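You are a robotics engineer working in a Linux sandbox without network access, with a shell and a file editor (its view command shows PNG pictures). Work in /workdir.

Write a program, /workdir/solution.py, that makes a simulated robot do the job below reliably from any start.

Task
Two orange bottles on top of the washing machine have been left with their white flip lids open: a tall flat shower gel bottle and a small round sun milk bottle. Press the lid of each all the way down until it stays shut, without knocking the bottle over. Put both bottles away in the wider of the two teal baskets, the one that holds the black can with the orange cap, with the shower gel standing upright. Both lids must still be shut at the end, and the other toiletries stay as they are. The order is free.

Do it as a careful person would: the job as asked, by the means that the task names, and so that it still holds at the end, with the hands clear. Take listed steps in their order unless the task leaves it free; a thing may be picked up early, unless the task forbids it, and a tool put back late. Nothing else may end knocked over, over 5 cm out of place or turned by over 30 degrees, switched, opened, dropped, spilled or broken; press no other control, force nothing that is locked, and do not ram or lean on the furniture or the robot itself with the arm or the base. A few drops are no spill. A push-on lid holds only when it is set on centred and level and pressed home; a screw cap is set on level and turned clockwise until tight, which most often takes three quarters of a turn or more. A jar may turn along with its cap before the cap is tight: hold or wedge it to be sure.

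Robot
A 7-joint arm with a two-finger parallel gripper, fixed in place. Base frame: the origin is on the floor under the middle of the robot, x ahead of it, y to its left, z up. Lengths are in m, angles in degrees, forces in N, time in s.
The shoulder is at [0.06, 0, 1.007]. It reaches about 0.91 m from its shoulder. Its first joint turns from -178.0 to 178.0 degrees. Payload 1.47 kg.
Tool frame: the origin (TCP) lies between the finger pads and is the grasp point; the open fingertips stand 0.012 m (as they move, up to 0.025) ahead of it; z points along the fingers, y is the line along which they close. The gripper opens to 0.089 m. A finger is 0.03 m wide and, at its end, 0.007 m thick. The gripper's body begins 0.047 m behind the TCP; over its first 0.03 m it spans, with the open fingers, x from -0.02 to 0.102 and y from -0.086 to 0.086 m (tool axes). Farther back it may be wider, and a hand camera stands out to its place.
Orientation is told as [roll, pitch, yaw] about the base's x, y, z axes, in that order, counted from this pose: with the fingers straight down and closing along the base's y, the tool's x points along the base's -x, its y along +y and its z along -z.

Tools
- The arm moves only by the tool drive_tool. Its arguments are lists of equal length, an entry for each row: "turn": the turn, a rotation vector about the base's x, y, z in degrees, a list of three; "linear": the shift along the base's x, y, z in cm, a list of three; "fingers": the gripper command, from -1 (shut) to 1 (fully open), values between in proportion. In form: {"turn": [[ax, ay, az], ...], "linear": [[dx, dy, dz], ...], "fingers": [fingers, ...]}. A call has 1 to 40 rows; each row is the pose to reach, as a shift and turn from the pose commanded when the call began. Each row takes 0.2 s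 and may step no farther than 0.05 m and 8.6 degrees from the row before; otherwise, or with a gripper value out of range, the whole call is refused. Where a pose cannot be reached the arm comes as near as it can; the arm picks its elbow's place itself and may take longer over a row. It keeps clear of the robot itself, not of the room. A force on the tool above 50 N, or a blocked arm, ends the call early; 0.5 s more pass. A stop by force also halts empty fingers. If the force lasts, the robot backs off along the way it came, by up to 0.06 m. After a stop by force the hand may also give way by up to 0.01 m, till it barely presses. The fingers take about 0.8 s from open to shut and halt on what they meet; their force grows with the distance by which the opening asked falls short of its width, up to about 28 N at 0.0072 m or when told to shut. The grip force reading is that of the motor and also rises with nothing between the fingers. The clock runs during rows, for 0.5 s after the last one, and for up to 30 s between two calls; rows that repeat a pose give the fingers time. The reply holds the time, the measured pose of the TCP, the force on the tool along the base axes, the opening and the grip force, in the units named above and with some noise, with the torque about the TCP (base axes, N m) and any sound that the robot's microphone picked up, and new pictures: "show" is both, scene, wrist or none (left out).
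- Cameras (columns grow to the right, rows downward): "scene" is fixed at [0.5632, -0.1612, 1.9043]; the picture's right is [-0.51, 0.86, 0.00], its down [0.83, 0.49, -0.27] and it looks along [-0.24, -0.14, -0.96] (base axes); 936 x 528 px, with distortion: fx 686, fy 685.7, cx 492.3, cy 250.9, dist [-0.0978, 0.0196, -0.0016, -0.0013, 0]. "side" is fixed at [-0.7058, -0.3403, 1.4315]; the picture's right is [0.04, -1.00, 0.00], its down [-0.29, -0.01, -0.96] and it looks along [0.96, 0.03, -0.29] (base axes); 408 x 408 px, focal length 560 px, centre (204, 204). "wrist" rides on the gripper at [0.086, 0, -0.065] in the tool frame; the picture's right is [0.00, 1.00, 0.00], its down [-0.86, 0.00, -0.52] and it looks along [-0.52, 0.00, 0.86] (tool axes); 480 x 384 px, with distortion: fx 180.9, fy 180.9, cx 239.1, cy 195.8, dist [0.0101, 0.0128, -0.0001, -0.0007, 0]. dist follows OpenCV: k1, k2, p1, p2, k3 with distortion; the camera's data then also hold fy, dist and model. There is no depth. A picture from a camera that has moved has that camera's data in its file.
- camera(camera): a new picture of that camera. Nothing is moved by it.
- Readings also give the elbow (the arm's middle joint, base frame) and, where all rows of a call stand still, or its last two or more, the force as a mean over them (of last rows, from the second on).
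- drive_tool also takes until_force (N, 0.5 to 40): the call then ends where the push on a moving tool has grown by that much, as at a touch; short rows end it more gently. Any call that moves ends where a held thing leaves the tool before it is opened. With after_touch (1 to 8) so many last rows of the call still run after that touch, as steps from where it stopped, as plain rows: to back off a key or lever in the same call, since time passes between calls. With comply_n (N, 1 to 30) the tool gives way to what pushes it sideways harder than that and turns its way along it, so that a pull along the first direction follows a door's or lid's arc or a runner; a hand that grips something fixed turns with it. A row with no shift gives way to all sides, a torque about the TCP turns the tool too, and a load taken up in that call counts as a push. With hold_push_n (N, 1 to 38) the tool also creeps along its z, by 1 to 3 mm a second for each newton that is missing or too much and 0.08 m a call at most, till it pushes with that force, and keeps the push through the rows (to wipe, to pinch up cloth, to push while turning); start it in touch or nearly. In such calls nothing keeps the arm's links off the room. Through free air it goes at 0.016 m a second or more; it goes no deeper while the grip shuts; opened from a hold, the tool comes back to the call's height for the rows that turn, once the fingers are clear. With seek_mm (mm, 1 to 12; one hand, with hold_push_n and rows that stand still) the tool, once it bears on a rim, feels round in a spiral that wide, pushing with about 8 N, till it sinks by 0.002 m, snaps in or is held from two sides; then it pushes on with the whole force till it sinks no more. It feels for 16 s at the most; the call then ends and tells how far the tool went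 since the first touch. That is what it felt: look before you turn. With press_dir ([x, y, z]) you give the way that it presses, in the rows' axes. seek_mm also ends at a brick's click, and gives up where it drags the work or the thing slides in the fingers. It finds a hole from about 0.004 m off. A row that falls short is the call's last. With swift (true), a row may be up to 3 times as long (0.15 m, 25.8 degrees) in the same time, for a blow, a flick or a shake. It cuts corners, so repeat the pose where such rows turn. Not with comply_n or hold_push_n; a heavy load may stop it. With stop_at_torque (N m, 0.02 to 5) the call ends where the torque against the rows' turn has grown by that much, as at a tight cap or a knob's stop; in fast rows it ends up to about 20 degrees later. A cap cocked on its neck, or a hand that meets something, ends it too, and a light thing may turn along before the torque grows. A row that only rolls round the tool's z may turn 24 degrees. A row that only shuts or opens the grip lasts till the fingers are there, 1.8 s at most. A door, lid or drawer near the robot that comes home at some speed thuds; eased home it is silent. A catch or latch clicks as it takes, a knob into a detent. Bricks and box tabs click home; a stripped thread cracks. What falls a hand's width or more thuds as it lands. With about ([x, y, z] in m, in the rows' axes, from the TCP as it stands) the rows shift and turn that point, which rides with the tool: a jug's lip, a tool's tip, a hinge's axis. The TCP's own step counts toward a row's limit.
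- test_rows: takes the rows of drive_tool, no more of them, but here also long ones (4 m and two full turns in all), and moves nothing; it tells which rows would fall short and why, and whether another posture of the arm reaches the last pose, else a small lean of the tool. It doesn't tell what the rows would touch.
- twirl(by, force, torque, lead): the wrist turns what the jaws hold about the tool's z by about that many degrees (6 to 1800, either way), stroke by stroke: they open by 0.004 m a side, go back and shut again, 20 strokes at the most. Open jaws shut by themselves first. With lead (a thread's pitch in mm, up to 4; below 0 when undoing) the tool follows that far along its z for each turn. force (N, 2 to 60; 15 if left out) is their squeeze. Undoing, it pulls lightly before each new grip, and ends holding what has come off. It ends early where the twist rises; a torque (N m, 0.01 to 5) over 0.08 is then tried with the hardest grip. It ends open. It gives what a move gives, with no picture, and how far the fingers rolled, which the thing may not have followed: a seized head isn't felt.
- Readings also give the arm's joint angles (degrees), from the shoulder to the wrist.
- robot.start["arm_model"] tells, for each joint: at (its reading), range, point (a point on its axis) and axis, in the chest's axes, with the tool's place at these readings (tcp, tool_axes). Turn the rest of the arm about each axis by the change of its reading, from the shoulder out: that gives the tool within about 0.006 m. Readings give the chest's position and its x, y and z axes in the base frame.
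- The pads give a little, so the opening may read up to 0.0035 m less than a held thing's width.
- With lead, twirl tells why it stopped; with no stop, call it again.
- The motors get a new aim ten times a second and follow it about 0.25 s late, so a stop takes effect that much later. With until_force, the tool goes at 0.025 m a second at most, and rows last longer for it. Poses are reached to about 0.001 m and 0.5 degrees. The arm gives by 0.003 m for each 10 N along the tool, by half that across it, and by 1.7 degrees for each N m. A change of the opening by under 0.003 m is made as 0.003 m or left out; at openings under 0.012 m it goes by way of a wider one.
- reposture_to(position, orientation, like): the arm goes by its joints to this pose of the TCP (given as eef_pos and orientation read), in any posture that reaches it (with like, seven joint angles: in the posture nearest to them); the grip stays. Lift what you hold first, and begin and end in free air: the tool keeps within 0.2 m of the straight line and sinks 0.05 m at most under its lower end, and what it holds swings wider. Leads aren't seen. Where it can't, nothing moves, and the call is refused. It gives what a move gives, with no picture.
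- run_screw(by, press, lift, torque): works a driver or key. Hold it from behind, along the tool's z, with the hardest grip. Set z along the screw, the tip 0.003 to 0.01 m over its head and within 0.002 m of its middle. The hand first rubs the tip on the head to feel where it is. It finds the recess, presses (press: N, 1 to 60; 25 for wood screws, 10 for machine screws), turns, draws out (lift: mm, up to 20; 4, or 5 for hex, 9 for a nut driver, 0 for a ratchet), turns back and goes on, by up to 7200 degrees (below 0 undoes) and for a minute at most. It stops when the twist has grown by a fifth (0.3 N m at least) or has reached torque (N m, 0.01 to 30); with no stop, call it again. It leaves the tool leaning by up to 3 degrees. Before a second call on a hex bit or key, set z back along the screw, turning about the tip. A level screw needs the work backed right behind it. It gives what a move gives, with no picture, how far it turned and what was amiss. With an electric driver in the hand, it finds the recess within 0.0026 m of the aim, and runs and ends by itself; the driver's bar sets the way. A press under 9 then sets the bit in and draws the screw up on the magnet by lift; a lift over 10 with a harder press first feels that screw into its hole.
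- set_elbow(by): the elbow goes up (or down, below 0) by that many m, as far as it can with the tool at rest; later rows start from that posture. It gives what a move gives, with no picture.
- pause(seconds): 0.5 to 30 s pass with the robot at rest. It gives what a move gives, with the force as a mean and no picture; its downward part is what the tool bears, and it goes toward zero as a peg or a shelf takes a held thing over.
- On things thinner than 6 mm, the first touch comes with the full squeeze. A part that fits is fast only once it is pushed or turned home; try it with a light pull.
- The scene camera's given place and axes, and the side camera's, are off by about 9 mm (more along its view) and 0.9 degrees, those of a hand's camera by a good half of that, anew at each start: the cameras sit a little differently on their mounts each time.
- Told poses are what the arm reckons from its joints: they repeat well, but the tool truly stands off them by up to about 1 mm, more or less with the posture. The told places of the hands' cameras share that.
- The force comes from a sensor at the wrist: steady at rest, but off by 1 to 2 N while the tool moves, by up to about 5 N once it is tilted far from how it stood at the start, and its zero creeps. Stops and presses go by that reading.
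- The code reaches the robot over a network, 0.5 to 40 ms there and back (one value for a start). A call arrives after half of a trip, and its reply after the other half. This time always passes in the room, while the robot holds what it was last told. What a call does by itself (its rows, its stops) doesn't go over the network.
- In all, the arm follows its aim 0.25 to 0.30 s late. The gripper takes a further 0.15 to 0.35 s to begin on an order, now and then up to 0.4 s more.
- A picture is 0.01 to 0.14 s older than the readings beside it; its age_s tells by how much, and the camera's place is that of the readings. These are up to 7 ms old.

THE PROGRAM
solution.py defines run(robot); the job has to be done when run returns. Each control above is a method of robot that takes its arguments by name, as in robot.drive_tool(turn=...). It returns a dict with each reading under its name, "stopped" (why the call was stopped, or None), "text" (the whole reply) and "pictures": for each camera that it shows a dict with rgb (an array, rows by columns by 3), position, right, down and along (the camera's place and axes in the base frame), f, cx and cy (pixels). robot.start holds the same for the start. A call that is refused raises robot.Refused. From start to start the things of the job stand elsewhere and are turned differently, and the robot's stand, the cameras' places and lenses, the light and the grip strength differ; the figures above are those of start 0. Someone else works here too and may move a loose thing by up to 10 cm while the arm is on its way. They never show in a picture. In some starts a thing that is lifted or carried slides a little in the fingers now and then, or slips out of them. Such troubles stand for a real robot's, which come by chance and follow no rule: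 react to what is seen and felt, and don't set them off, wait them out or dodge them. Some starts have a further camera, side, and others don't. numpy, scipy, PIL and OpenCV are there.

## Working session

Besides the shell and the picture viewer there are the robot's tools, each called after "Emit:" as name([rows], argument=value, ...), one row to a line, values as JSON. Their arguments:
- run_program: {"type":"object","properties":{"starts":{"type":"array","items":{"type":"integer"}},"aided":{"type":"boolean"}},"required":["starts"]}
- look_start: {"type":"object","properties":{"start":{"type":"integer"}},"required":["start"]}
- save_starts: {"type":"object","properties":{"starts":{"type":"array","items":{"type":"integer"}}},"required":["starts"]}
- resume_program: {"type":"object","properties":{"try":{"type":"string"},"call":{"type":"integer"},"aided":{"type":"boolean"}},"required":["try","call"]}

Start 0 reads:
t: 0.0
eef_pos: [0.1797, -0.3479, 1.2177]
orientation: [0.0, 0.0, 0.0]
ft_force: [0.0, 0.0, 0.0]
ft_torque: [0.0, 0.0, 0.0]
gripper_width: 0.0888
gripper_force: 0.0
joint angles: [-71.4, -14.1, 0.3, 89.7, 0.1, 104.4, 109.0]
elbow: [0.054, 0.019, 1.3039]
chest position: [0.0, -0.0001, 1.007]
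chest axes: [[1.0, -0.0004, 0.0], [0.0004, 1.0, 0.0], [0.0, 0.0, 1.0]]
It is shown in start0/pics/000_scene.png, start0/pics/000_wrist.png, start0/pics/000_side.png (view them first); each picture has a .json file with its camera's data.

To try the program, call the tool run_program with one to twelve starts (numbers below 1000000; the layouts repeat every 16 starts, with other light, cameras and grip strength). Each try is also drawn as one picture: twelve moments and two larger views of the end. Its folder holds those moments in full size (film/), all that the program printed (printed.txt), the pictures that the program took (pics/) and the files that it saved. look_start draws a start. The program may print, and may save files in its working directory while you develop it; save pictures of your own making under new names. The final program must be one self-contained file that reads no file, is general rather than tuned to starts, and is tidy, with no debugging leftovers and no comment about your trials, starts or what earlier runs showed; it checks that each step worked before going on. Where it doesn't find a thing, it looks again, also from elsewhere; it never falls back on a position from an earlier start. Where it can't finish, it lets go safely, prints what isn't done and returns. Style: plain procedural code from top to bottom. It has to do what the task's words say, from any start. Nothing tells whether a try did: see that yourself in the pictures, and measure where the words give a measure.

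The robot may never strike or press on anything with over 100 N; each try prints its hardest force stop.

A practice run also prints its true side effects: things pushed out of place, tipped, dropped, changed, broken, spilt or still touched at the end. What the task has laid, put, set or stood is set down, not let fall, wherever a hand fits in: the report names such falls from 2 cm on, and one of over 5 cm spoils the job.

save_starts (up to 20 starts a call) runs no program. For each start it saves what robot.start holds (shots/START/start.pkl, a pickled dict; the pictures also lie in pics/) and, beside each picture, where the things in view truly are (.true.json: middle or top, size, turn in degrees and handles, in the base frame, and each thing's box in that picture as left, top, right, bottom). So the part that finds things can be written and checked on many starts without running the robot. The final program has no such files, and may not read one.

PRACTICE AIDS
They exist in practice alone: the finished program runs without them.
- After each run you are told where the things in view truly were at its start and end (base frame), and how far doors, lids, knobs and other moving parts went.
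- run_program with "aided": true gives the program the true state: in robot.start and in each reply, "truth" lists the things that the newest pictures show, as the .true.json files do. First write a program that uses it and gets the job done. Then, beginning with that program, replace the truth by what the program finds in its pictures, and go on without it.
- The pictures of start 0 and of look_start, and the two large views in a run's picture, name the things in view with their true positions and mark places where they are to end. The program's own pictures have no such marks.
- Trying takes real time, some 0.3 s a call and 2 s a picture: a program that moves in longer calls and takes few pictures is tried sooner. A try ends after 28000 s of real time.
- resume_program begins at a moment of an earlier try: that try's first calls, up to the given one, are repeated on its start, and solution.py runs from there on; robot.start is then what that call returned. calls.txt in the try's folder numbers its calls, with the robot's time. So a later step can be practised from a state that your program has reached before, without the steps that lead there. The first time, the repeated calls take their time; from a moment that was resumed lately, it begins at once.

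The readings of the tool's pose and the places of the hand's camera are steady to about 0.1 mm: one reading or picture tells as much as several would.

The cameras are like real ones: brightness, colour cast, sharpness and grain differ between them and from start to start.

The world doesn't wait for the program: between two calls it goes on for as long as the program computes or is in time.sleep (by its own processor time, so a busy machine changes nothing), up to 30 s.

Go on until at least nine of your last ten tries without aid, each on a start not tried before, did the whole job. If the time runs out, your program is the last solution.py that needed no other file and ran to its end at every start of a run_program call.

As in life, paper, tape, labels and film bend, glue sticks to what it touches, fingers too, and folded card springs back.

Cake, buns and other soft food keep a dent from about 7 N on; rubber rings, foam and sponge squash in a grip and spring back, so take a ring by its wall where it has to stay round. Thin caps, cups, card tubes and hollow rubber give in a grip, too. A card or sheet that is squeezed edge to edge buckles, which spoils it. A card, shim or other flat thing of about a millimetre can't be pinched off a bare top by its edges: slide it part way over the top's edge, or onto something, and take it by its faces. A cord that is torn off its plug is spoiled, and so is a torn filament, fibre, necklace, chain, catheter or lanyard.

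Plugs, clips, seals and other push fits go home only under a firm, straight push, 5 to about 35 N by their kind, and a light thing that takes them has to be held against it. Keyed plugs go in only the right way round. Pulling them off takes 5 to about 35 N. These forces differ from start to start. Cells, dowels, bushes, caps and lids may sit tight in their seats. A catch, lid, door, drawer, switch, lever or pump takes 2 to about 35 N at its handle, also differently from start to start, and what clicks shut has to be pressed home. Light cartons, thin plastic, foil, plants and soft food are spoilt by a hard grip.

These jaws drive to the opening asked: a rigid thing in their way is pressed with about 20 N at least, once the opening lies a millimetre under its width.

```bash
cd /workdir; ls -laR . | head -60; cat start0/pics/*.json; nproc; python3 -c "import cv2, scipy, numpy, sys; print(cv2.__version__, scipy.__version__, numpy.__version__, sys.version)"
```

```text
.:
total 16
drwxr-xr-x  4 agent agent 4096 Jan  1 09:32 .
drwxr-xr-x 22 root  root  4096 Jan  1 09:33 ..
drwxr-xr-x  2 agent agent 4096 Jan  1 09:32 pics
drwxr-xr-x  3 agent agent 4096 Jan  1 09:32 start0

./pics:
total 8
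drwxr-xr-x 2 agent agent 4096 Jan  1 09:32 .
drwxr-xr-x 4 agent agent 4096 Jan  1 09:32 ..

./start0:
total 12
drwxr-xr-x 3 agent agent 4096 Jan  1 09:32 .
drwxr-xr-x 4 agent agent 4096 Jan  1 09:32 ..
drwxr-xr-x 2 agent agent 4096 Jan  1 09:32 pics

./start0/pics:
total 1100
drwxr-xr-x 2 agent agent   4096 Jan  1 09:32 .
drwxr-xr-x 3 agent agent   4096 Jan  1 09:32 ..
-rw-r--r-- 1 agent agent    277 Jan  1  1970 000_scene.json
-rw-r--r-- 1 agent agent 636475 Jan  1  1970 000_scene.png
-rw-r--r-- 1 agent agent    200 Jan  1  1970 000_side.json
-rw-r--r-- 1 agent agent 205368 Jan  1  1970 000_side.png
-rw-r--r-- 1 agent agent    277 Jan  1  1970 000_wrist.json
-rw-r--r-- 1 agent agent 257171 Jan  1  1970 000_wrist.png
{"position": [0.5632, -0.1612, 1.9043], "right": [-0.505, 0.8631, 0.0], "down": [0.8303, 0.4858, -0.2731], "along": [-0.2358, -0.1379, -0.962], "f": 686.0, "cx": 492.3, "cy": 250.9, "fy": 685.7, "dist": [-0.0978, 0.0196, -0.0016, -0.0013, 0], "model": "radial", "age_s": 0.087}{"position": [-0.7058, -0.3403, 1.4315], "right": [0.0356, -0.9994, 0.0], "down": [-0.2923, -0.0104, -0.9563], "along": [0.9557, 0.0341, -0.2925], "f": 560.5, "cx": 204.0, "cy": 204.0, "age_s": 0.069}{"position": [0.0939, -0.3474, 1.2818], "right": [0.0011, 1.0, -0.0011], "down": [0.8556, -0.0003, 0.5178], "along": [0.5178, -0.0015, -0.8556], "f": 180.9, "cx": 239.1, "cy": 195.8, "fy": 180.9, "dist": [0.0101, 0.0128, -0.0001, -0.0007, 0], "model": "radial", "age_s": 0.024}2
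4.12.0 1.16.1 2.3.5 3.13.15 (main, Aug  5 2026, 12:25:43) [GCC 15.3.0]
```

View /workdir/start0/pics/000_scene.png

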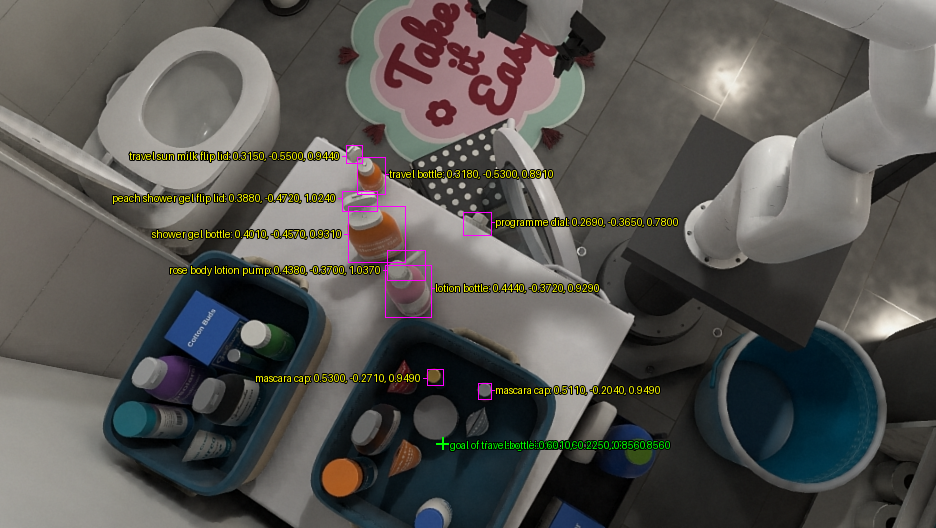

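View /workdir/start0/pics/000_wrist.png

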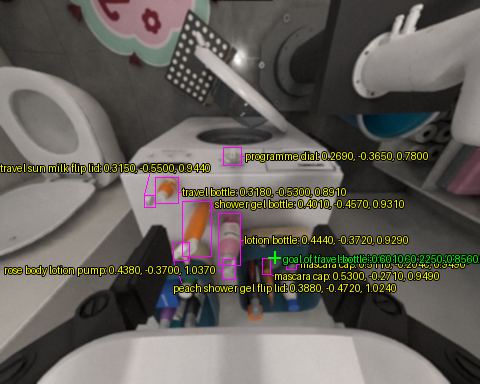

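View /workdir/start0/pics/000_side.png

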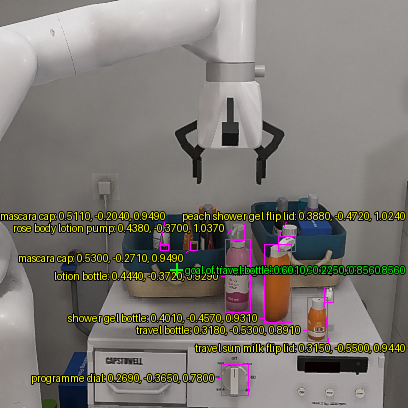

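Emit:
save_starts(starts=[0,1,2,3,4,5,6,7,8,9,10,11,12,13,14,15])

```text
shots/0: start.pkl, pics/000_scene.true.json, pics/000_wrist.true.json, pics/000_side.true.json
shots/1: start.pkl, pics/000_scene.true.json, pics/000_wrist.true.json, pics/000_side.true.json
shots/2: start.pkl, pics/000_scene.true.json, pics/000_wrist.true.json, pics/000_side.true.json
shots/3: start.pkl, pics/000_scene.true.json, pics/000_wrist.true.json, pics/000_side.true.json
shots/4: start.pkl, pics/000_scene.true.json, pics/000_wrist.true.json, pics/000_side.true.json
shots/5: start.pkl, pics/000_scene.true.json, pics/000_wrist.true.json, pics/000_side.true.json
shots/6: start.pkl, pics/000_scene.true.json, pics/000_wrist.true.json, pics/000_side.true.json
shots/7: start.pkl, pics/000_scene.true.json, pics/000_wrist.true.json, pics/000_side.true.json
shots/8: start.pkl, pics/000_scene.true.json, pics/000_wrist.true.json, pics/000_side.true.json
shots/9: start.pkl, pics/000_scene.true.json, pics/000_wrist.true.json, pics/000_side.true.json
shots/10: start.pkl, pics/000_scene.true.json, pics/000_wrist.true.json, pics/000_side.true.json
shots/11: start.pkl, pics/000_scene.true.json, pics/000_wrist.true.json, pics/000_side.true.json
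shots/12: start.pkl, pics/000_scene.true.json, pics/000_wrist.true.json, pics/000_side.true.json
shots/13: start.pkl, pics/000_scene.true.json, pics/000_wrist.true.json, pics/000_side.true.json
shots/14: start.pkl, pics/000_scene.true.json, pics/000_wrist.true.json, pics/000_side.true.json
shots/15: start.pkl, pics/000_scene.true.json, pics/000_wrist.true.json, pics/000_side.true.json
```

```bash
cd /workdir; ls shots/0 shots/0/pics; cat shots/0/pics/000_scene.true.json; echo; python3 -c "
import pickle
d=pickle.load(open('shots/0/start.pkl','rb'))
for k,v in d.items():
    if k=='pictures':
        for c,p in v.items():
            print(c,{a:(b if a!='rgb' else b.shape) for a,b in p.items()})
    else: print(k,v)
"
```

```text
shots/0:
pics
start.pkl

shots/0/pics:
000_scene.json
000_scene.png
000_scene.true.json
000_side.json
000_side.png
000_side.true.json
000_wrist.json
000_wrist.png
000_wrist.true.json
{"time_s": 0.0, "things": [{"name": "peach shower gel flip lid", "centre": [0.388, -0.472, 1.024], "handles": [[0.386, -0.474, 1.037]], "moves": "turns", "axis": [0.75, -0.66, 0.0], "pivot": [0.393, -0.466, 1.013], "now": 100.0, "shut_open": [0.0, 150.0], "box": [342, 191, 377, 211]}, {"name": "travel sun milk flip lid", "centre": [0.315, -0.55, 0.944], "handles": [[0.314, -0.552, 0.957]], "moves": "turns", "axis": [0.99, -0.16, 0.0], "pivot": [0.316, -0.542, 0.933], "now": 100.0, "shut_open": [0.0, 150.0], "box": [346, 145, 362, 163]}, {"name": "shower gel bottle", "centre": [0.401, -0.457, 0.931], "size": [0.072, 0.037, 0.162], "yaw": 139.0, "tilt": 0, "foot_top_z": [0.85, 1.012], "box": [348, 206, 405, 262]}, {"name": "big teal basket", "top": [0.601, -0.225, 0.856], "size": [0.226, 0.206], "yaw": -176.0}, {"name": "travel bottle", "centre": [0.318, -0.53, 0.891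], "size": [0.038, 0.038, 0.082], "yaw": 171.0, "tilt": 0, "foot_top_z": [0.85, 0.932], "box": [357, 157, 385, 194]}, {"name": "rose body lotion pump", "centre": [0.438, -0.37, 1.037], "handles": [[0.444, -0.372, 1.045]], "moves": "slides", "axis": [0.0, 0.0, -1.0], "now": -0.0, "shut_open": [0.0, 0.012], "box": [387, 250, 425, 280]}, {"name": "lotion bottle", "centre": [0.444, -0.372, 0.929], "size": [0.054, 0.054, 0.159], "yaw": -110.0, "tilt": 0, "foot_top_z": [0.85, 1.009], "box": [385, 265, 431, 317]}, {"name": "programme dial", "centre": [0.269, -0.365, 0.78], "handles": [[0.262, -0.365, 0.782]], "moves": "turns", "axis": [0.97, 0.0, -0.22], "pivot": [0.28, -0.365, 0.778], "now": 0.0, "shut_open": [0.0, 315.0], "box": [463, 212, 491, 235]}, {"name": "mascara cap", "centre": [0.53, -0.271, 0.949], "size": [0.018, 0.018, 0.044], "yaw": -175.0, "tilt": 0, "foot_top_z": [0.926, 0.971], "box": [427, 369, 443, 385]}, {"name": "mascara cap", "centre": [0.511, -0.204, 0.949], "size": [0.018, 0.018, 0.044], "yaw": -177.0, "tilt": 0, "foot_top_z": [0.926, 0.971], "box": [478, 383, 491, 399]}]}
stopped None
text t: 0.0
eef_pos: [0.1797, -0.3479, 1.2177]
orientation: [0.0, 0.0, 0.0]
ft_force: [0.0, 0.0, 0.0]
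ft_torque: [0.0, 0.0, 0.0]
gripper_width: 0.0888
gripper_force: 0.0
joint angles: [-71.4, -14.1, 0.3, 89.7, 0.1, 104.4, 109.0]
elbow: [0.054, 0.019, 1.3039]
chest position: [0.0, -0.0001, 1.007]
chest axes: [[1.0, -0.0004, 0.0], [0.0004, 1.0, 0.0], [0.0, 0.0, 1.0]]
t 0.0
eef_pos [0.1797, -0.3479, 1.2177]
orientation [0.0, 0.0, 0.0]
ft_force [0.0, 0.0, 0.0]
ft_torque [0.0, 0.0, 0.0]
gripper_width 0.0888
gripper_force 0.0
joint angles [-71.4, -14.1, 0.3, 89.7, 0.1, 104.4, 109.0]
elbow [0.054, 0.019, 1.3039]
chest position [0.0, -0.0001, 1.007]
chest axes [[1.0, -0.0004, 0.0], [0.0004, 1.0, 0.0], [0.0, 0.0, 1.0]]
scene {'position': array([ 0.5632, -0.1612,  1.9043]), 'right': array([-0.505 ,  0.8631,  0.    ]), 'down': array([ 0.8303,  0.4858, -0.2731]), 'along': array([-0.2358, -0.1379, -0.962 ]), 'f': 686.0, 'cx': 492.3, 'cy': 250.9, 'fy': 685.7, 'dist': array([-0.0978,  0.0196, -0.0016, -0.0013,  0.    ]), 'model': 'radial', 'age_s': 0.087, 'rgb': (528, 936, 3)}
wrist {'position': array([ 0.0939, -0.3474,  1.2818]), 'right': array([ 0.0011,  1.    , -0.0011]), 'down': array([ 8.556e-01, -3.000e-04,  5.178e-01]), 'along': array([ 0.5178, -0.0015, -0.8556]), 'f': 180.9, 'cx': 239.1, 'cy': 195.8, 'fy': 180.9, 'dist': array([ 0.0101,  0.0128, -0.0001, -0.0007,  0.    ]), 'model': 'radial', 'age_s': 0.024, 'rgb': (384, 480, 3)}
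side {'position': array([-0.7058, -0.3403,  1.4315]), 'right': array([ 0.0356, -0.9994,  0.    ]), 'down': array([-0.2923, -0.0104, -0.9563]), 'along': array([ 0.9557,  0.0341, -0.2925]), 'f': 560.5, 'cx': 204.0, 'cy': 204.0, 'age_s': 0.069, 'rgb': (408, 408, 3)}
arm_model {'at': [-71.39, -14.09, 0.33, 89.66, 0.05, 104.43, 108.96], 'range': [[-175.0, 175.0], [-116.0, 118.0], [-175.0, 175.0], [-3.0, 181.0], [-175.0, 175.0], [-95.0, 178.0], [-175.0, 175.0]], 'point': [[0.06, 0.0, 0.0], [0.06, 0.0, 0.0], [0.0372, 0.0676, 0.2842], [0.0538, 0.0194, 0.297], [0.1553, -0.276, 0.4574], [0.1553, -0.276, 0.4574], [0.18, -0.3479, 0.3604]], 'axis': [[0.0, 0.0, 1.0], [0.9477, 0.3191, 0.0], [-0.0777, 0.2307, 0.9699], [0.9459, 0.3244, -0.0014], [0.3145, -0.916, 0.2492], [0.9458, 0.3246, -0.0005], [-0.0005, -0.0002, -1.0]], 'slides': [False, False, False, False, False, False, False], 'tcp': [0.1799, -0.3479, 0.2106], 'tool_axes': [[-1.0, 0.0004, 0.0005], [0.0004, 1.0, -0.0002], [-0.0005, -0.0002, -1.0]]}
```

```bash
cd /workdir; cat > show_truth.py <<'E'
import json,pickle,sys,glob,numpy as np
for s in map(int,sys.argv[1:]):
    d=pickle.load(open(f'shots/{s}/start.pkl','rb'))
    T={}
    for f in sorted(glob.glob(f'shots/{s}/pics/*.true.json')):
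        for i,t in enumerate(json.load(open(f))['things']):
            T[t['name']]=t
    print('==',s,d['eef_pos'],d['orientation'],list(d['pictures']),d['pictures']['scene']['position'],d['pictures']['scene']['rgb'].shape,d['pictures']['scene']['f'],d['pictures']['wrist']['f'],d['chest position'])
    for n,t in T.items():
        if 'dial' in n or 'pump' in n or 'masc' in n: continue
        print('  ',n,{k:v for k,v in t.items() if k not in('name','box','moves','shut_open','handles','tilt')})
E
python3 show_truth.py $(seq 0 15)
python3 -c "
import cv2,numpy as np
for k in range(4):
    ims=[cv2.resize(cv2.imread(f'shots/{s}/pics/000_scene.png'),(936,528)) for s in range(4*k,4*k+4)]
    cv2.imwrite(f'/tmp/m{k}.png',np.vstack([np.hstack(ims[:2]),np.hstack(ims[2:])]))
"
```

```text
== 0 [0.1797, -0.3479, 1.2177] [0.0, 0.0, 0.0] ['scene', 'wrist', 'side'] [ 0.5632 -0.1612  1.9043] (528, 936, 3) 686.0 180.9 [0.0, -0.0001, 1.007]
   peach shower gel flip lid {'centre': [0.388, -0.472, 1.024], 'axis': [0.75, -0.66, 0.0], 'pivot': [0.393, -0.466, 1.013], 'now': 100.0}
   travel sun milk flip lid {'centre': [0.315, -0.55, 0.944], 'axis': [0.99, -0.16, 0.0], 'pivot': [0.316, -0.542, 0.933], 'now': 100.0}
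   shower gel bottle {'centre': [0.401, -0.457, 0.931], 'size': [0.072, 0.037, 0.162], 'yaw': 139.0, 'foot_top_z': [0.85, 1.012]}
   big teal basket {'top': [0.601, -0.225, 0.856], 'size': [0.226, 0.206], 'yaw': -176.0}
   travel bottle {'centre': [0.318, -0.53, 0.891], 'size': [0.038, 0.038, 0.082], 'yaw': 171.0, 'foot_top_z': [0.85, 0.932]}
   lotion bottle {'centre': [0.444, -0.372, 0.929], 'size': [0.054, 0.054, 0.159], 'yaw': -110.0, 'foot_top_z': [0.85, 1.009]}
== 1 [0.3309, -0.2515, 1.2495] [0.0, 0.0, 0.0] ['scene', 'wrist', 'side'] [ 0.7097 -0.3798  1.8853] (528, 936, 3) 686.0 180.9 [0.0001, -0.0001, 1.007]
   peach shower gel flip lid {'centre': [0.469, -0.478, 1.024], 'axis': [0.11, 0.99, 0.0], 'pivot': [0.461, -0.478, 1.013], 'now': 100.0}
   travel sun milk flip lid {'centre': [0.379, -0.567, 0.944], 'axis': [0.05, 1.0, 0.0], 'pivot': [0.372, -0.567, 0.933], 'now': 100.0}
   shower gel bottle {'centre': [0.641, -0.302, 0.937], 'size': [0.072, 0.037, 0.162], 'yaw': -179.0, 'foot_top_z': [0.856, 1.018]}
   big teal basket {'top': [0.613, -0.225, 0.856], 'size': [0.226, 0.206], 'yaw': -176.0}
   travel bottle {'centre': [0.36, -0.566, 0.891], 'size': [0.038, 0.038, 0.082], 'yaw': -93.0, 'foot_top_z': [0.85, 0.932]}
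   lotion bottle {'centre': [0.456, -0.372, 0.929], 'size': [0.054, 0.054, 0.159], 'yaw': -110.0, 'foot_top_z': [0.85, 1.009]}
   cedar shower gel flip lid {'centre': [0.641, -0.301, 1.025], 'axis': [1.0, 0.02, 0.0], 'pivot': [0.641, -0.313, 1.019], 'now': -0.0}
   clay mask tube {'centre': [0.565, -0.192, 0.918], 'size': [0.044, 0.032, 0.125], 'yaw': 180.0, 'foot_top_z': [0.856, 0.981]}
   face scrub tube {'centre': [0.568, -0.312, 0.918], 'size': [0.044, 0.032, 0.125], 'yaw': -176.0, 'foot_top_z': [0.856, 0.981]}
   hair wax jar lid {'centre': [0.587, -0.246, 0.899], 'size': [0.061, 0.061, 0.014], 'yaw': 117.0, 'foot_top_z': [0.892, 0.906]}
== 2 [0.3761, -0.1096, 1.2565] [0.1, 0.0, 0.1] ['scene', 'wrist', 'side'] [0.4776 0.0367 2.2592] (528, 936, 3) 686.0 180.9 [0.0, 0.0, 1.007]
   peach shower gel flip lid {'centre': [0.34, -0.407, 1.024], 'axis': [0.12, -0.99, 0.0], 'pivot': [0.348, -0.407, 1.013], 'now': 100.0}
   travel sun milk flip lid {'centre': [0.333, -0.515, 0.944], 'axis': [0.75, 0.66, 0.0], 'pivot': [0.328, -0.509, 0.933], 'now': 100.0}
   shower gel bottle {'centre': [0.36, -0.405, 0.931], 'size': [0.072, 0.037, 0.162], 'yaw': 97.0, 'foot_top_z': [0.85, 1.012]}
   big teal basket {'top': [0.586, -0.125, 0.856], 'size': [0.226, 0.206], 'yaw': -176.0}
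   travel bottle {'centre': [0.32, -0.5, 0.891], 'size': [0.038, 0.038, 0.082], 'yaw': -139.0, 'foot_top_z': [0.85, 0.932]}
   cedar shower gel flip lid {'centre': [0.614, -0.201, 1.025], 'axis': [1.0, 0.02, 0.0], 'pivot': [0.614, -0.213, 1.019], 'now': -0.0}
   lotion bottle {'centre': [0.429, -0.272, 0.929], 'size': [0.054, 0.054, 0.159], 'yaw': -110.0, 'foot_top_z': [0.85, 1.009]}
   clay mask tube {'centre': [0.538, -0.092, 0.918], 'size': [0.044, 0.032, 0.125], 'yaw': 180.0, 'foot_top_z': [0.856, 0.981]}
   face scrub tube {'centre': [0.541, -0.212, 0.918], 'size': [0.044, 0.032, 0.125], 'yaw': -176.0, 'foot_top_z': [0.856, 0.981]}
   hair wax jar lid {'centre': [0.56, -0.146, 0.899], 'size': [0.061, 0.061, 0.014], 'yaw': 117.0, 'foot_top_z': [0.892, 0.906]}
   toner bottle cap {'centre': [0.674, -0.077, 0.975], 'size': [0.034, 0.034, 0.022], 'yaw': 121.0, 'foot_top_z': [0.964, 0.986]}
== 3 [0.3388, -0.1967, 1.2572] [0.0, 0.0, 0.0] ['scene', 'wrist', 'side'] [ 0.6412 -0.2403  1.8714] (528, 936, 3) 686.0 180.9 [-0.0, -0.0, 1.0071]
   peach shower gel flip lid {'centre': [0.336, -0.439, 1.024], 'axis': [-0.05, -1.0, 0.0], 'pivot': [0.344, -0.44, 1.013], 'now': 100.0}
   travel sun milk flip lid {'centre': [0.317, -0.503, 0.944], 'axis': [-0.96, -0.29, 0.0], 'pivot': [0.319, -0.511, 0.933], 'now': 100.0}
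   shower gel bottle {'centre': [0.356, -0.44, 0.931], 'size': [0.072, 0.037, 0.162], 'yaw': 87.0, 'foot_top_z': [0.85, 1.012]}
   big teal basket {'top': [0.52, -0.166, 0.856], 'size': [0.226, 0.206], 'yaw': -176.0}
   travel bottle {'centre': [0.323, -0.522, 0.891], 'size': [0.038, 0.038, 0.082], 'yaw': 17.0, 'foot_top_z': [0.85, 0.932]}
   cedar shower gel flip lid {'centre': [0.548, -0.242, 1.025], 'axis': [1.0, 0.02, 0.0], 'pivot': [0.548, -0.254, 1.019], 'now': -0.0}
   lotion bottle {'centre': [0.363, -0.313, 0.929], 'size': [0.054, 0.054, 0.159], 'yaw': -110.0, 'foot_top_z': [0.85, 1.009]}
   clay mask tube {'centre': [0.472, -0.133, 0.918], 'size': [0.044, 0.032, 0.125], 'yaw': 180.0, 'foot_top_z': [0.856, 0.981]}
   face scrub tube {'centre': [0.475, -0.253, 0.918], 'size': [0.044, 0.032, 0.125], 'yaw': -176.0, 'foot_top_z': [0.856, 0.981]}
   deodorant can cap {'centre': [0.616, -0.239, 0.992], 'size': [0.045, 0.045, 0.027], 'yaw': 160.0, 'foot_top_z': [0.979, 1.006]}
   hair wax jar lid {'centre': [0.494, -0.187, 0.899], 'size': [0.061, 0.061, 0.014], 'yaw': 117.0, 'foot_top_z': [0.892, 0.906]}
== 4 [0.0783, -0.3542, 1.2301] [-0.1, -0.2, -0.1] ['scene', 'wrist', 'side'] [ 0.5005 -0.0797  1.9409] (528, 936, 3) 651.1 180.9 [0.0001, -0.0002, 1.0069]
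   peach shower gel flip lid {'centre': [0.395, -0.364, 1.024], 'axis': [0.13, 0.99, 0.0], 'pivot': [0.387, -0.363, 1.013], 'now': 100.0}
   travel sun milk flip lid {'centre': [0.356, -0.52, 0.944], 'axis': [0.51, -0.86, 0.0], 'pivot': [0.363, -0.516, 0.933], 'now': 100.0}
   shower gel bottle {'centre': [0.376, -0.361, 0.931], 'size': [0.072, 0.037, 0.162], 'yaw': -97.0, 'foot_top_z': [0.85, 1.012]}
   big teal basket {'top': [0.616, -0.175, 0.856], 'size': [0.226, 0.206], 'yaw': -176.0}
   travel bottle {'centre': [0.373, -0.51, 0.891], 'size': [0.038, 0.038, 0.082], 'yaw': 121.0, 'foot_top_z': [0.85, 0.932]}
== 5 [0.3409, -0.1454, 1.211] [0.0, 0.0, 0.1] ['scene', 'wrist', 'side'] [ 0.467  -0.1322  1.9002] (528, 936, 3) 625.5 180.9 [-0.0, 0.0002, 1.0068]
   peach shower gel flip lid {'centre': [0.318, -0.497, 1.024], 'axis': [1.0, -0.1, 0.0], 'pivot': [0.319, -0.49, 1.013], 'now': 100.0}
   travel sun milk flip lid {'centre': [0.399, -0.589, 0.944], 'axis': [-0.8, -0.6, 0.0], 'pivot': [0.404, -0.596, 0.933], 'now': 100.0}
   shower gel bottle {'centre': [0.32, -0.478, 0.931], 'size': [0.072, 0.037, 0.162], 'yaw': 174.0, 'foot_top_z': [0.85, 1.012]}
   big teal basket {'top': [0.558, -0.225, 0.856], 'size': [0.226, 0.206], 'yaw': -176.0}
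   travel bottle {'centre': [0.411, -0.605, 0.891], 'size': [0.038, 0.038, 0.082], 'yaw': 37.0, 'foot_top_z': [0.85, 0.932]}
   cedar shower gel flip lid {'centre': [0.586, -0.301, 1.025], 'axis': [1.0, 0.03, 0.0], 'pivot': [0.586, -0.313, 1.019], 'now': -0.0}
   clay mask tube {'centre': [0.51, -0.192, 0.918], 'size': [0.044, 0.032, 0.125], 'yaw': 180.0, 'foot_top_z': [0.856, 0.981]}
   lotion bottle {'centre': [0.401, -0.372, 0.929], 'size': [0.054, 0.054, 0.159], 'yaw': -110.0, 'foot_top_z': [0.85, 1.009]}
   hair wax jar lid {'centre': [0.532, -0.246, 0.899], 'size': [0.061, 0.061, 0.014], 'yaw': 117.0, 'foot_top_z': [0.892, 0.906]}
   toner bottle cap {'centre': [0.646, -0.177, 0.975], 'size': [0.034, 0.034, 0.022], 'yaw': 121.0, 'foot_top_z': [0.964, 0.986]}
   face scrub tube {'centre': [0.513, -0.311, 0.918], 'size': [0.044, 0.032, 0.125], 'yaw': -176.0, 'foot_top_z': [0.856, 0.981]}
== 6 [0.0802, -0.3957, 1.2351] [0.0, 0.0, 0.0] ['scene', 'wrist', 'side'] [ 0.6261 -0.0512  2.2292] (528, 936, 3) 686.0 180.9 [0.0001, 0.0, 1.0071]
   peach shower gel flip lid {'centre': [0.34, -0.397, 1.024], 'axis': [-0.13, -0.99, 0.0], 'pivot': [0.348, -0.398, 1.013], 'now': 100.0}
   travel sun milk flip lid {'centre': [0.334, -0.468, 0.944], 'axis': [-1.0, 0.06, 0.0], 'pivot': [0.334, -0.476, 0.933], 'now': 100.0}
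   shower gel bottle {'centre': [0.359, -0.4, 0.931], 'size': [0.072, 0.037, 0.162], 'yaw': 83.0, 'foot_top_z': [0.85, 1.012]}
   big teal basket {'top': [0.52, -0.165, 0.856], 'size': [0.226, 0.206], 'yaw': -176.0}
   travel bottle {'centre': [0.333, -0.488, 0.891], 'size': [0.038, 0.038, 0.082], 'yaw': -4.0, 'foot_top_z': [0.85, 0.932]}
   lotion bottle {'centre': [0.363, -0.312, 0.929], 'size': [0.054, 0.054, 0.159], 'yaw': -110.0, 'foot_top_z': [0.85, 1.009]}
== 7 [0.1379, -0.2887, 1.2833] [0.0, 0.1, -0.1] ['scene', 'wrist', 'side'] [ 0.5617 -0.2691  2.2685] (528, 936, 3) 686.0 180.9 [-0.0001, 0.0001, 1.0069]
   peach shower gel flip lid {'centre': [0.315, -0.463, 1.024], 'axis': [0.6, -0.8, 0.0], 'pivot': [0.322, -0.458, 1.013], 'now': 100.0}
   travel sun milk flip lid {'centre': [0.327, -0.53, 0.944], 'axis': [-0.93, -0.37, 0.0], 'pivot': [0.33, -0.537, 0.933], 'now': 100.0}
   shower gel bottle {'centre': [0.331, -0.451, 0.931], 'size': [0.072, 0.037, 0.162], 'yaw': 127.0, 'foot_top_z': [0.85, 1.012]}
   big teal basket {'top': [0.554, -0.175, 0.856], 'size': [0.226, 0.206], 'yaw': -176.0}
   travel bottle {'centre': [0.335, -0.548, 0.891], 'size': [0.038, 0.038, 0.082], 'yaw': 22.0, 'foot_top_z': [0.85, 0.932]}
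   lotion bottle {'centre': [0.397, -0.322, 0.929], 'size': [0.054, 0.054, 0.159], 'yaw': -110.0, 'foot_top_z': [0.85, 1.009]}
== 8 [0.1942, -0.3036, 1.2406] [0.0, 0.1, -0.1] ['scene', 'wrist', 'side'] [ 0.5217 -0.2479  1.9262] (528, 936, 3) 686.0 180.9 [0.0001, 0.0001, 1.0071]
   peach shower gel flip lid {'centre': [0.378, -0.419, 1.024], 'axis': [-0.26, 0.97, 0.0], 'pivot': [0.37, -0.421, 1.013], 'now': 100.0}
   travel sun milk flip lid {'centre': [0.32, -0.606, 0.944], 'axis': [0.99, 0.15, 0.0], 'pivot': [0.319, -0.598, 0.933], 'now': 100.0}
   shower gel bottle {'centre': [0.359, -0.424, 0.931], 'size': [0.072, 0.037, 0.162], 'yaw': -75.0, 'foot_top_z': [0.85, 1.012]}
   big teal basket {'top': [0.556, -0.175, 0.856], 'size': [0.226, 0.206], 'yaw': -176.0}
   travel bottle {'centre': [0.317, -0.586, 0.891], 'size': [0.038, 0.038, 0.082], 'yaw': -171.0, 'foot_top_z': [0.85, 0.932]}
   lotion bottle {'centre': [0.399, -0.322, 0.929], 'size': [0.054, 0.054, 0.159], 'yaw': -110.0, 'foot_top_z': [0.85, 1.009]}
   cedar shower gel flip lid {'centre': [0.584, -0.251, 1.025], 'axis': [1.0, 0.02, 0.0], 'pivot': [0.584, -0.263, 1.019], 'now': -0.0}
== 9 [0.2947, -0.1257, 1.2782] [0.0, 0.0, -0.1] ['scene', 'wrist', 'side'] [ 0.4972 -0.226   1.9127] (528, 936, 3) 686.0 180.9 [-0.0, 0.0001, 1.0071]
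   peach shower gel flip lid {'centre': [0.361, -0.439, 1.024], 'axis': [0.69, 0.73, 0.0], 'pivot': [0.355, -0.434, 1.013], 'now': 100.0}
   travel sun milk flip lid {'centre': [0.318, -0.526, 0.944], 'axis': [-0.51, -0.86, 0.0], 'pivot': [0.325, -0.53, 0.933], 'now': 100.0}
   shower gel bottle {'centre': [0.347, -0.426, 0.931], 'size': [0.072, 0.037, 0.162], 'yaw': -133.0, 'foot_top_z': [0.85, 1.012]}
   big teal basket {'top': [0.52, -0.136, 0.856], 'size': [0.226, 0.206], 'yaw': -176.0}
   travel bottle {'centre': [0.335, -0.536, 0.891], 'size': [0.038, 0.038, 0.082], 'yaw': 59.0, 'foot_top_z': [0.85, 0.932]}
   cedar shower gel flip lid {'centre': [0.548, -0.212, 1.025], 'axis': [1.0, 0.03, 0.0], 'pivot': [0.548, -0.224, 1.019], 'now': -0.0}
   lotion bottle {'centre': [0.363, -0.283, 0.929], 'size': [0.054, 0.054, 0.159], 'yaw': -110.0, 'foot_top_z': [0.85, 1.009]}
   clay mask tube {'centre': [0.472, -0.103, 0.918], 'size': [0.044, 0.032, 0.125], 'yaw': 180.0, 'foot_top_z': [0.856, 0.981]}
   face scrub tube {'centre': [0.475, -0.222, 0.918], 'size': [0.044, 0.032, 0.125], 'yaw': -176.0, 'foot_top_z': [0.856, 0.981]}
   hair wax jar lid {'centre': [0.494, -0.157, 0.899], 'size': [0.061, 0.061, 0.014], 'yaw': 117.0, 'foot_top_z': [0.892, 0.906]}
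   deodorant can cap {'centre': [0.616, -0.209, 0.992], 'size': [0.045, 0.045, 0.027], 'yaw': 160.0, 'foot_top_z': [0.979, 1.006]}
== 10 [0.1636, -0.2754, 1.275] [-0.1, 0.0, 0.0] ['scene', 'wrist', 'side'] [ 0.576  -0.0524  1.8385] (528, 936, 3) 686.0 180.9 [-0.0, 0.0001, 1.007]
   peach shower gel flip lid {'centre': [0.36, -0.479, 1.024], 'axis': [0.0, 1.0, 0.0], 'pivot': [0.352, -0.479, 1.013], 'now': 100.0}
   travel sun milk flip lid {'centre': [0.332, -0.552, 0.944], 'axis': [-0.35, -0.94, 0.0], 'pivot': [0.339, -0.555, 0.933], 'now': 100.0}
   shower gel bottle {'centre': [0.34, -0.479, 0.931], 'size': [0.072, 0.037, 0.162], 'yaw': -90.0, 'foot_top_z': [0.85, 1.012]}
   big teal basket {'top': [0.52, -0.224, 0.856], 'size': [0.226, 0.206], 'yaw': -176.0}
   travel bottle {'centre': [0.35, -0.559, 0.891], 'size': [0.038, 0.038, 0.082], 'yaw': 70.0, 'foot_top_z': [0.85, 0.932]}
   lotion bottle {'centre': [0.363, -0.371, 0.929], 'size': [0.054, 0.054, 0.159], 'yaw': -110.0, 'foot_top_z': [0.85, 1.009]}
== 11 [0.1903, -0.3423, 1.2355] [0.0, 0.0, 0.0] ['scene', 'wrist', 'side'] [ 0.5867 -0.1679  2.2698] (528, 936, 3) 686.0 180.9 [0.0001, -0.0001, 1.0072]
   peach shower gel flip lid {'centre': [0.318, -0.337, 1.024], 'axis': [-0.06, -1.0, 0.0], 'pivot': [0.326, -0.337, 1.013], 'now': 100.0}
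   travel sun milk flip lid {'centre': [0.419, -0.527, 0.944], 'axis': [-0.16, 0.99, 0.0], 'pivot': [0.411, -0.528, 0.933], 'now': 100.0}
   shower gel bottle {'centre': [0.338, -0.338, 0.931], 'size': [0.072, 0.037, 0.162], 'yaw': 87.0, 'foot_top_z': [0.85, 1.012]}
   big teal basket {'top': [0.576, -0.175, 0.856], 'size': [0.226, 0.206], 'yaw': -176.0}
   travel bottle {'centre': [0.4, -0.53, 0.891], 'size': [0.038, 0.038, 0.082], 'yaw': -81.0, 'foot_top_z': [0.85, 0.932]}
   lotion bottle {'centre': [0.419, -0.322, 0.929], 'size': [0.054, 0.054, 0.159], 'yaw': -110.0, 'foot_top_z': [0.85, 1.009]}
== 12 [0.2249, -0.3212, 1.2342] [0.0, 0.0, 0.0] ['scene', 'wrist', 'side'] [ 0.4818 -0.042   1.9106] (528, 936, 3) 686.0 180.9 [0.0001, 0.0002, 1.007]
   peach shower gel flip lid {'centre': [0.409, -0.332, 1.024], 'axis': [0.0, 1.0, 0.0], 'pivot': [0.401, -0.332, 1.013], 'now': 100.0}
   travel sun milk flip lid {'centre': [0.393, -0.402, 0.944], 'axis': [-0.71, 0.7, 0.0], 'pivot': [0.387, -0.408, 0.933], 'now': 100.0}
   shower gel bottle {'centre': [0.39, -0.332, 0.931], 'size': [0.072, 0.037, 0.162], 'yaw': -90.0, 'foot_top_z': [0.85, 1.012]}
   big teal basket {'top': [0.57, -0.077, 0.856], 'size': [0.226, 0.206], 'yaw': -176.0}
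   travel bottle {'centre': [0.379, -0.416, 0.891], 'size': [0.038, 0.038, 0.082], 'yaw': -44.0, 'foot_top_z': [0.85, 0.932]}
   lotion bottle {'centre': [0.413, -0.224, 0.929], 'size': [0.054, 0.054, 0.159], 'yaw': -110.0, 'foot_top_z': [0.85, 1.009]}
   toner bottle cap {'centre': [0.577, -0.355, 0.975], 'size': [0.034, 0.034, 0.022], 'yaw': 162.0, 'foot_top_z': [0.964, 0.986]}
== 13 [0.3621, -0.2471, 1.1879] [0.0, 0.0, -0.1] ['scene', 'wrist', 'side'] [ 0.5945 -0.3577  1.8883] (528, 936, 3) 686.0 180.9 [-0.0002, -0.0001, 1.0071]
   peach shower gel flip lid {'centre': [0.376, -0.391, 1.024], 'axis': [0.21, 0.98, 0.0], 'pivot': [0.368, -0.39, 1.013], 'now': 100.0}
   travel sun milk flip lid {'centre': [0.37, -0.495, 0.944], 'axis': [-0.7, 0.71, 0.0], 'pivot': [0.364, -0.501, 0.933], 'now': 100.0}
   shower gel bottle {'centre': [0.548, -0.197, 0.937], 'size': [0.072, 0.037, 0.162], 'yaw': -179.0, 'foot_top_z': [0.856, 1.018]}
   big teal basket {'top': [0.52, -0.12, 0.856], 'size': [0.226, 0.206], 'yaw': -176.0}
   travel bottle {'centre': [0.356, -0.509, 0.891], 'size': [0.038, 0.038, 0.082], 'yaw': -45.0, 'foot_top_z': [0.85, 0.932]}
   cedar shower gel flip lid {'centre': [0.548, -0.196, 1.025], 'axis': [1.0, 0.02, 0.0], 'pivot': [0.548, -0.208, 1.019], 'now': -0.0}
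   lotion bottle {'centre': [0.363, -0.267, 0.929], 'size': [0.054, 0.054, 0.159], 'yaw': -110.0, 'foot_top_z': [0.85, 1.009]}
   face scrub tube {'centre': [0.475, -0.207, 0.918], 'size': [0.044, 0.032, 0.125], 'yaw': -176.0, 'foot_top_z': [0.856, 0.981]}
   toner bottle cap {'centre': [0.527, -0.398, 0.975], 'size': [0.034, 0.034, 0.022], 'yaw': 162.0, 'foot_top_z': [0.964, 0.986]}
   deodorant can cap {'centre': [0.616, -0.193, 0.992], 'size': [0.045, 0.045, 0.027], 'yaw': 160.0, 'foot_top_z': [0.979, 1.006]}
   hair wax jar lid {'centre': [0.494, -0.141, 0.899], 'size': [0.061, 0.061, 0.014], 'yaw': 117.0, 'foot_top_z': [0.892, 0.906]}
== 14 [0.1793, -0.4269, 1.1909] [0.0, 0.0, 0.0] ['scene', 'wrist', 'side'] [ 0.5259 -0.1892  1.9221] (528, 936, 3) 686.0 180.9 [0.0001, 0.0001, 1.0071]
   peach shower gel flip lid {'centre': [0.345, -0.348, 1.024], 'axis': [0.19, -0.98, 0.0], 'pivot': [0.352, -0.346, 1.013], 'now': 100.0}
   travel sun milk flip lid {'centre': [0.341, -0.546, 0.944], 'axis': [0.96, 0.27, 0.0], 'pivot': [0.339, -0.538, 0.933], 'now': 100.0}
   shower gel bottle {'centre': [0.364, -0.344, 0.931], 'size': [0.072, 0.037, 0.162], 'yaw': 101.0, 'foot_top_z': [0.85, 1.012]}
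   big teal basket {'top': [0.52, -0.096, 0.856], 'size': [0.226, 0.206], 'yaw': -176.0}
   travel bottle {'centre': [0.336, -0.527, 0.891], 'size': [0.038, 0.038, 0.082], 'yaw': -164.0, 'foot_top_z': [0.85, 0.932]}
   lotion bottle {'centre': [0.363, -0.243, 0.929], 'size': [0.054, 0.054, 0.159], 'yaw': -110.0, 'foot_top_z': [0.85, 1.009]}
   toner bottle cap {'centre': [0.527, -0.374, 0.975], 'size': [0.034, 0.034, 0.022], 'yaw': 162.0, 'foot_top_z': [0.964, 0.986]}
   washer power button {'centre': [0.271, -0.4, 0.753], 'axis': [0.97, 0.0, -0.22], 'now': -0.0}
   extra rinse button {'centre': [0.271, -0.455, 0.753], 'axis': [0.97, 0.0, -0.22], 'now': -0.0}
== 15 [0.0724, -0.3849, 1.2142] [0.0, 0.0, -0.1] ['scene', 'wrist', 'side'] [ 0.4395 -0.1326  1.9223] (528, 936, 3) 623.1 180.9 [0.0, 0.0001, 1.0069]
   peach shower gel flip lid {'centre': [0.348, -0.458, 1.024], 'axis': [0.51, 0.86, 0.0], 'pivot': [0.341, -0.454, 1.013], 'now': 100.0}
   travel sun milk flip lid {'centre': [0.358, -0.553, 0.944], 'axis': [0.95, 0.31, 0.0], 'pivot': [0.355, -0.545, 0.933], 'now': 100.0}
   shower gel bottle {'centre': [0.331, -0.448, 0.931], 'size': [0.072, 0.037, 0.162], 'yaw': -121.0, 'foot_top_z': [0.85, 1.012]}
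   big teal basket {'top': [0.52, -0.169, 0.856], 'size': [0.226, 0.206], 'yaw': -176.0}
   travel bottle {'centre': [0.352, -0.534, 0.891], 'size': [0.038, 0.038, 0.082], 'yaw': -162.0, 'foot_top_z': [0.85, 0.932]}
   lotion bottle {'centre': [0.363, -0.316, 0.929], 'size': [0.054, 0.054, 0.159], 'yaw': -110.0, 'foot_top_z': [0.85, 1.009]}
```

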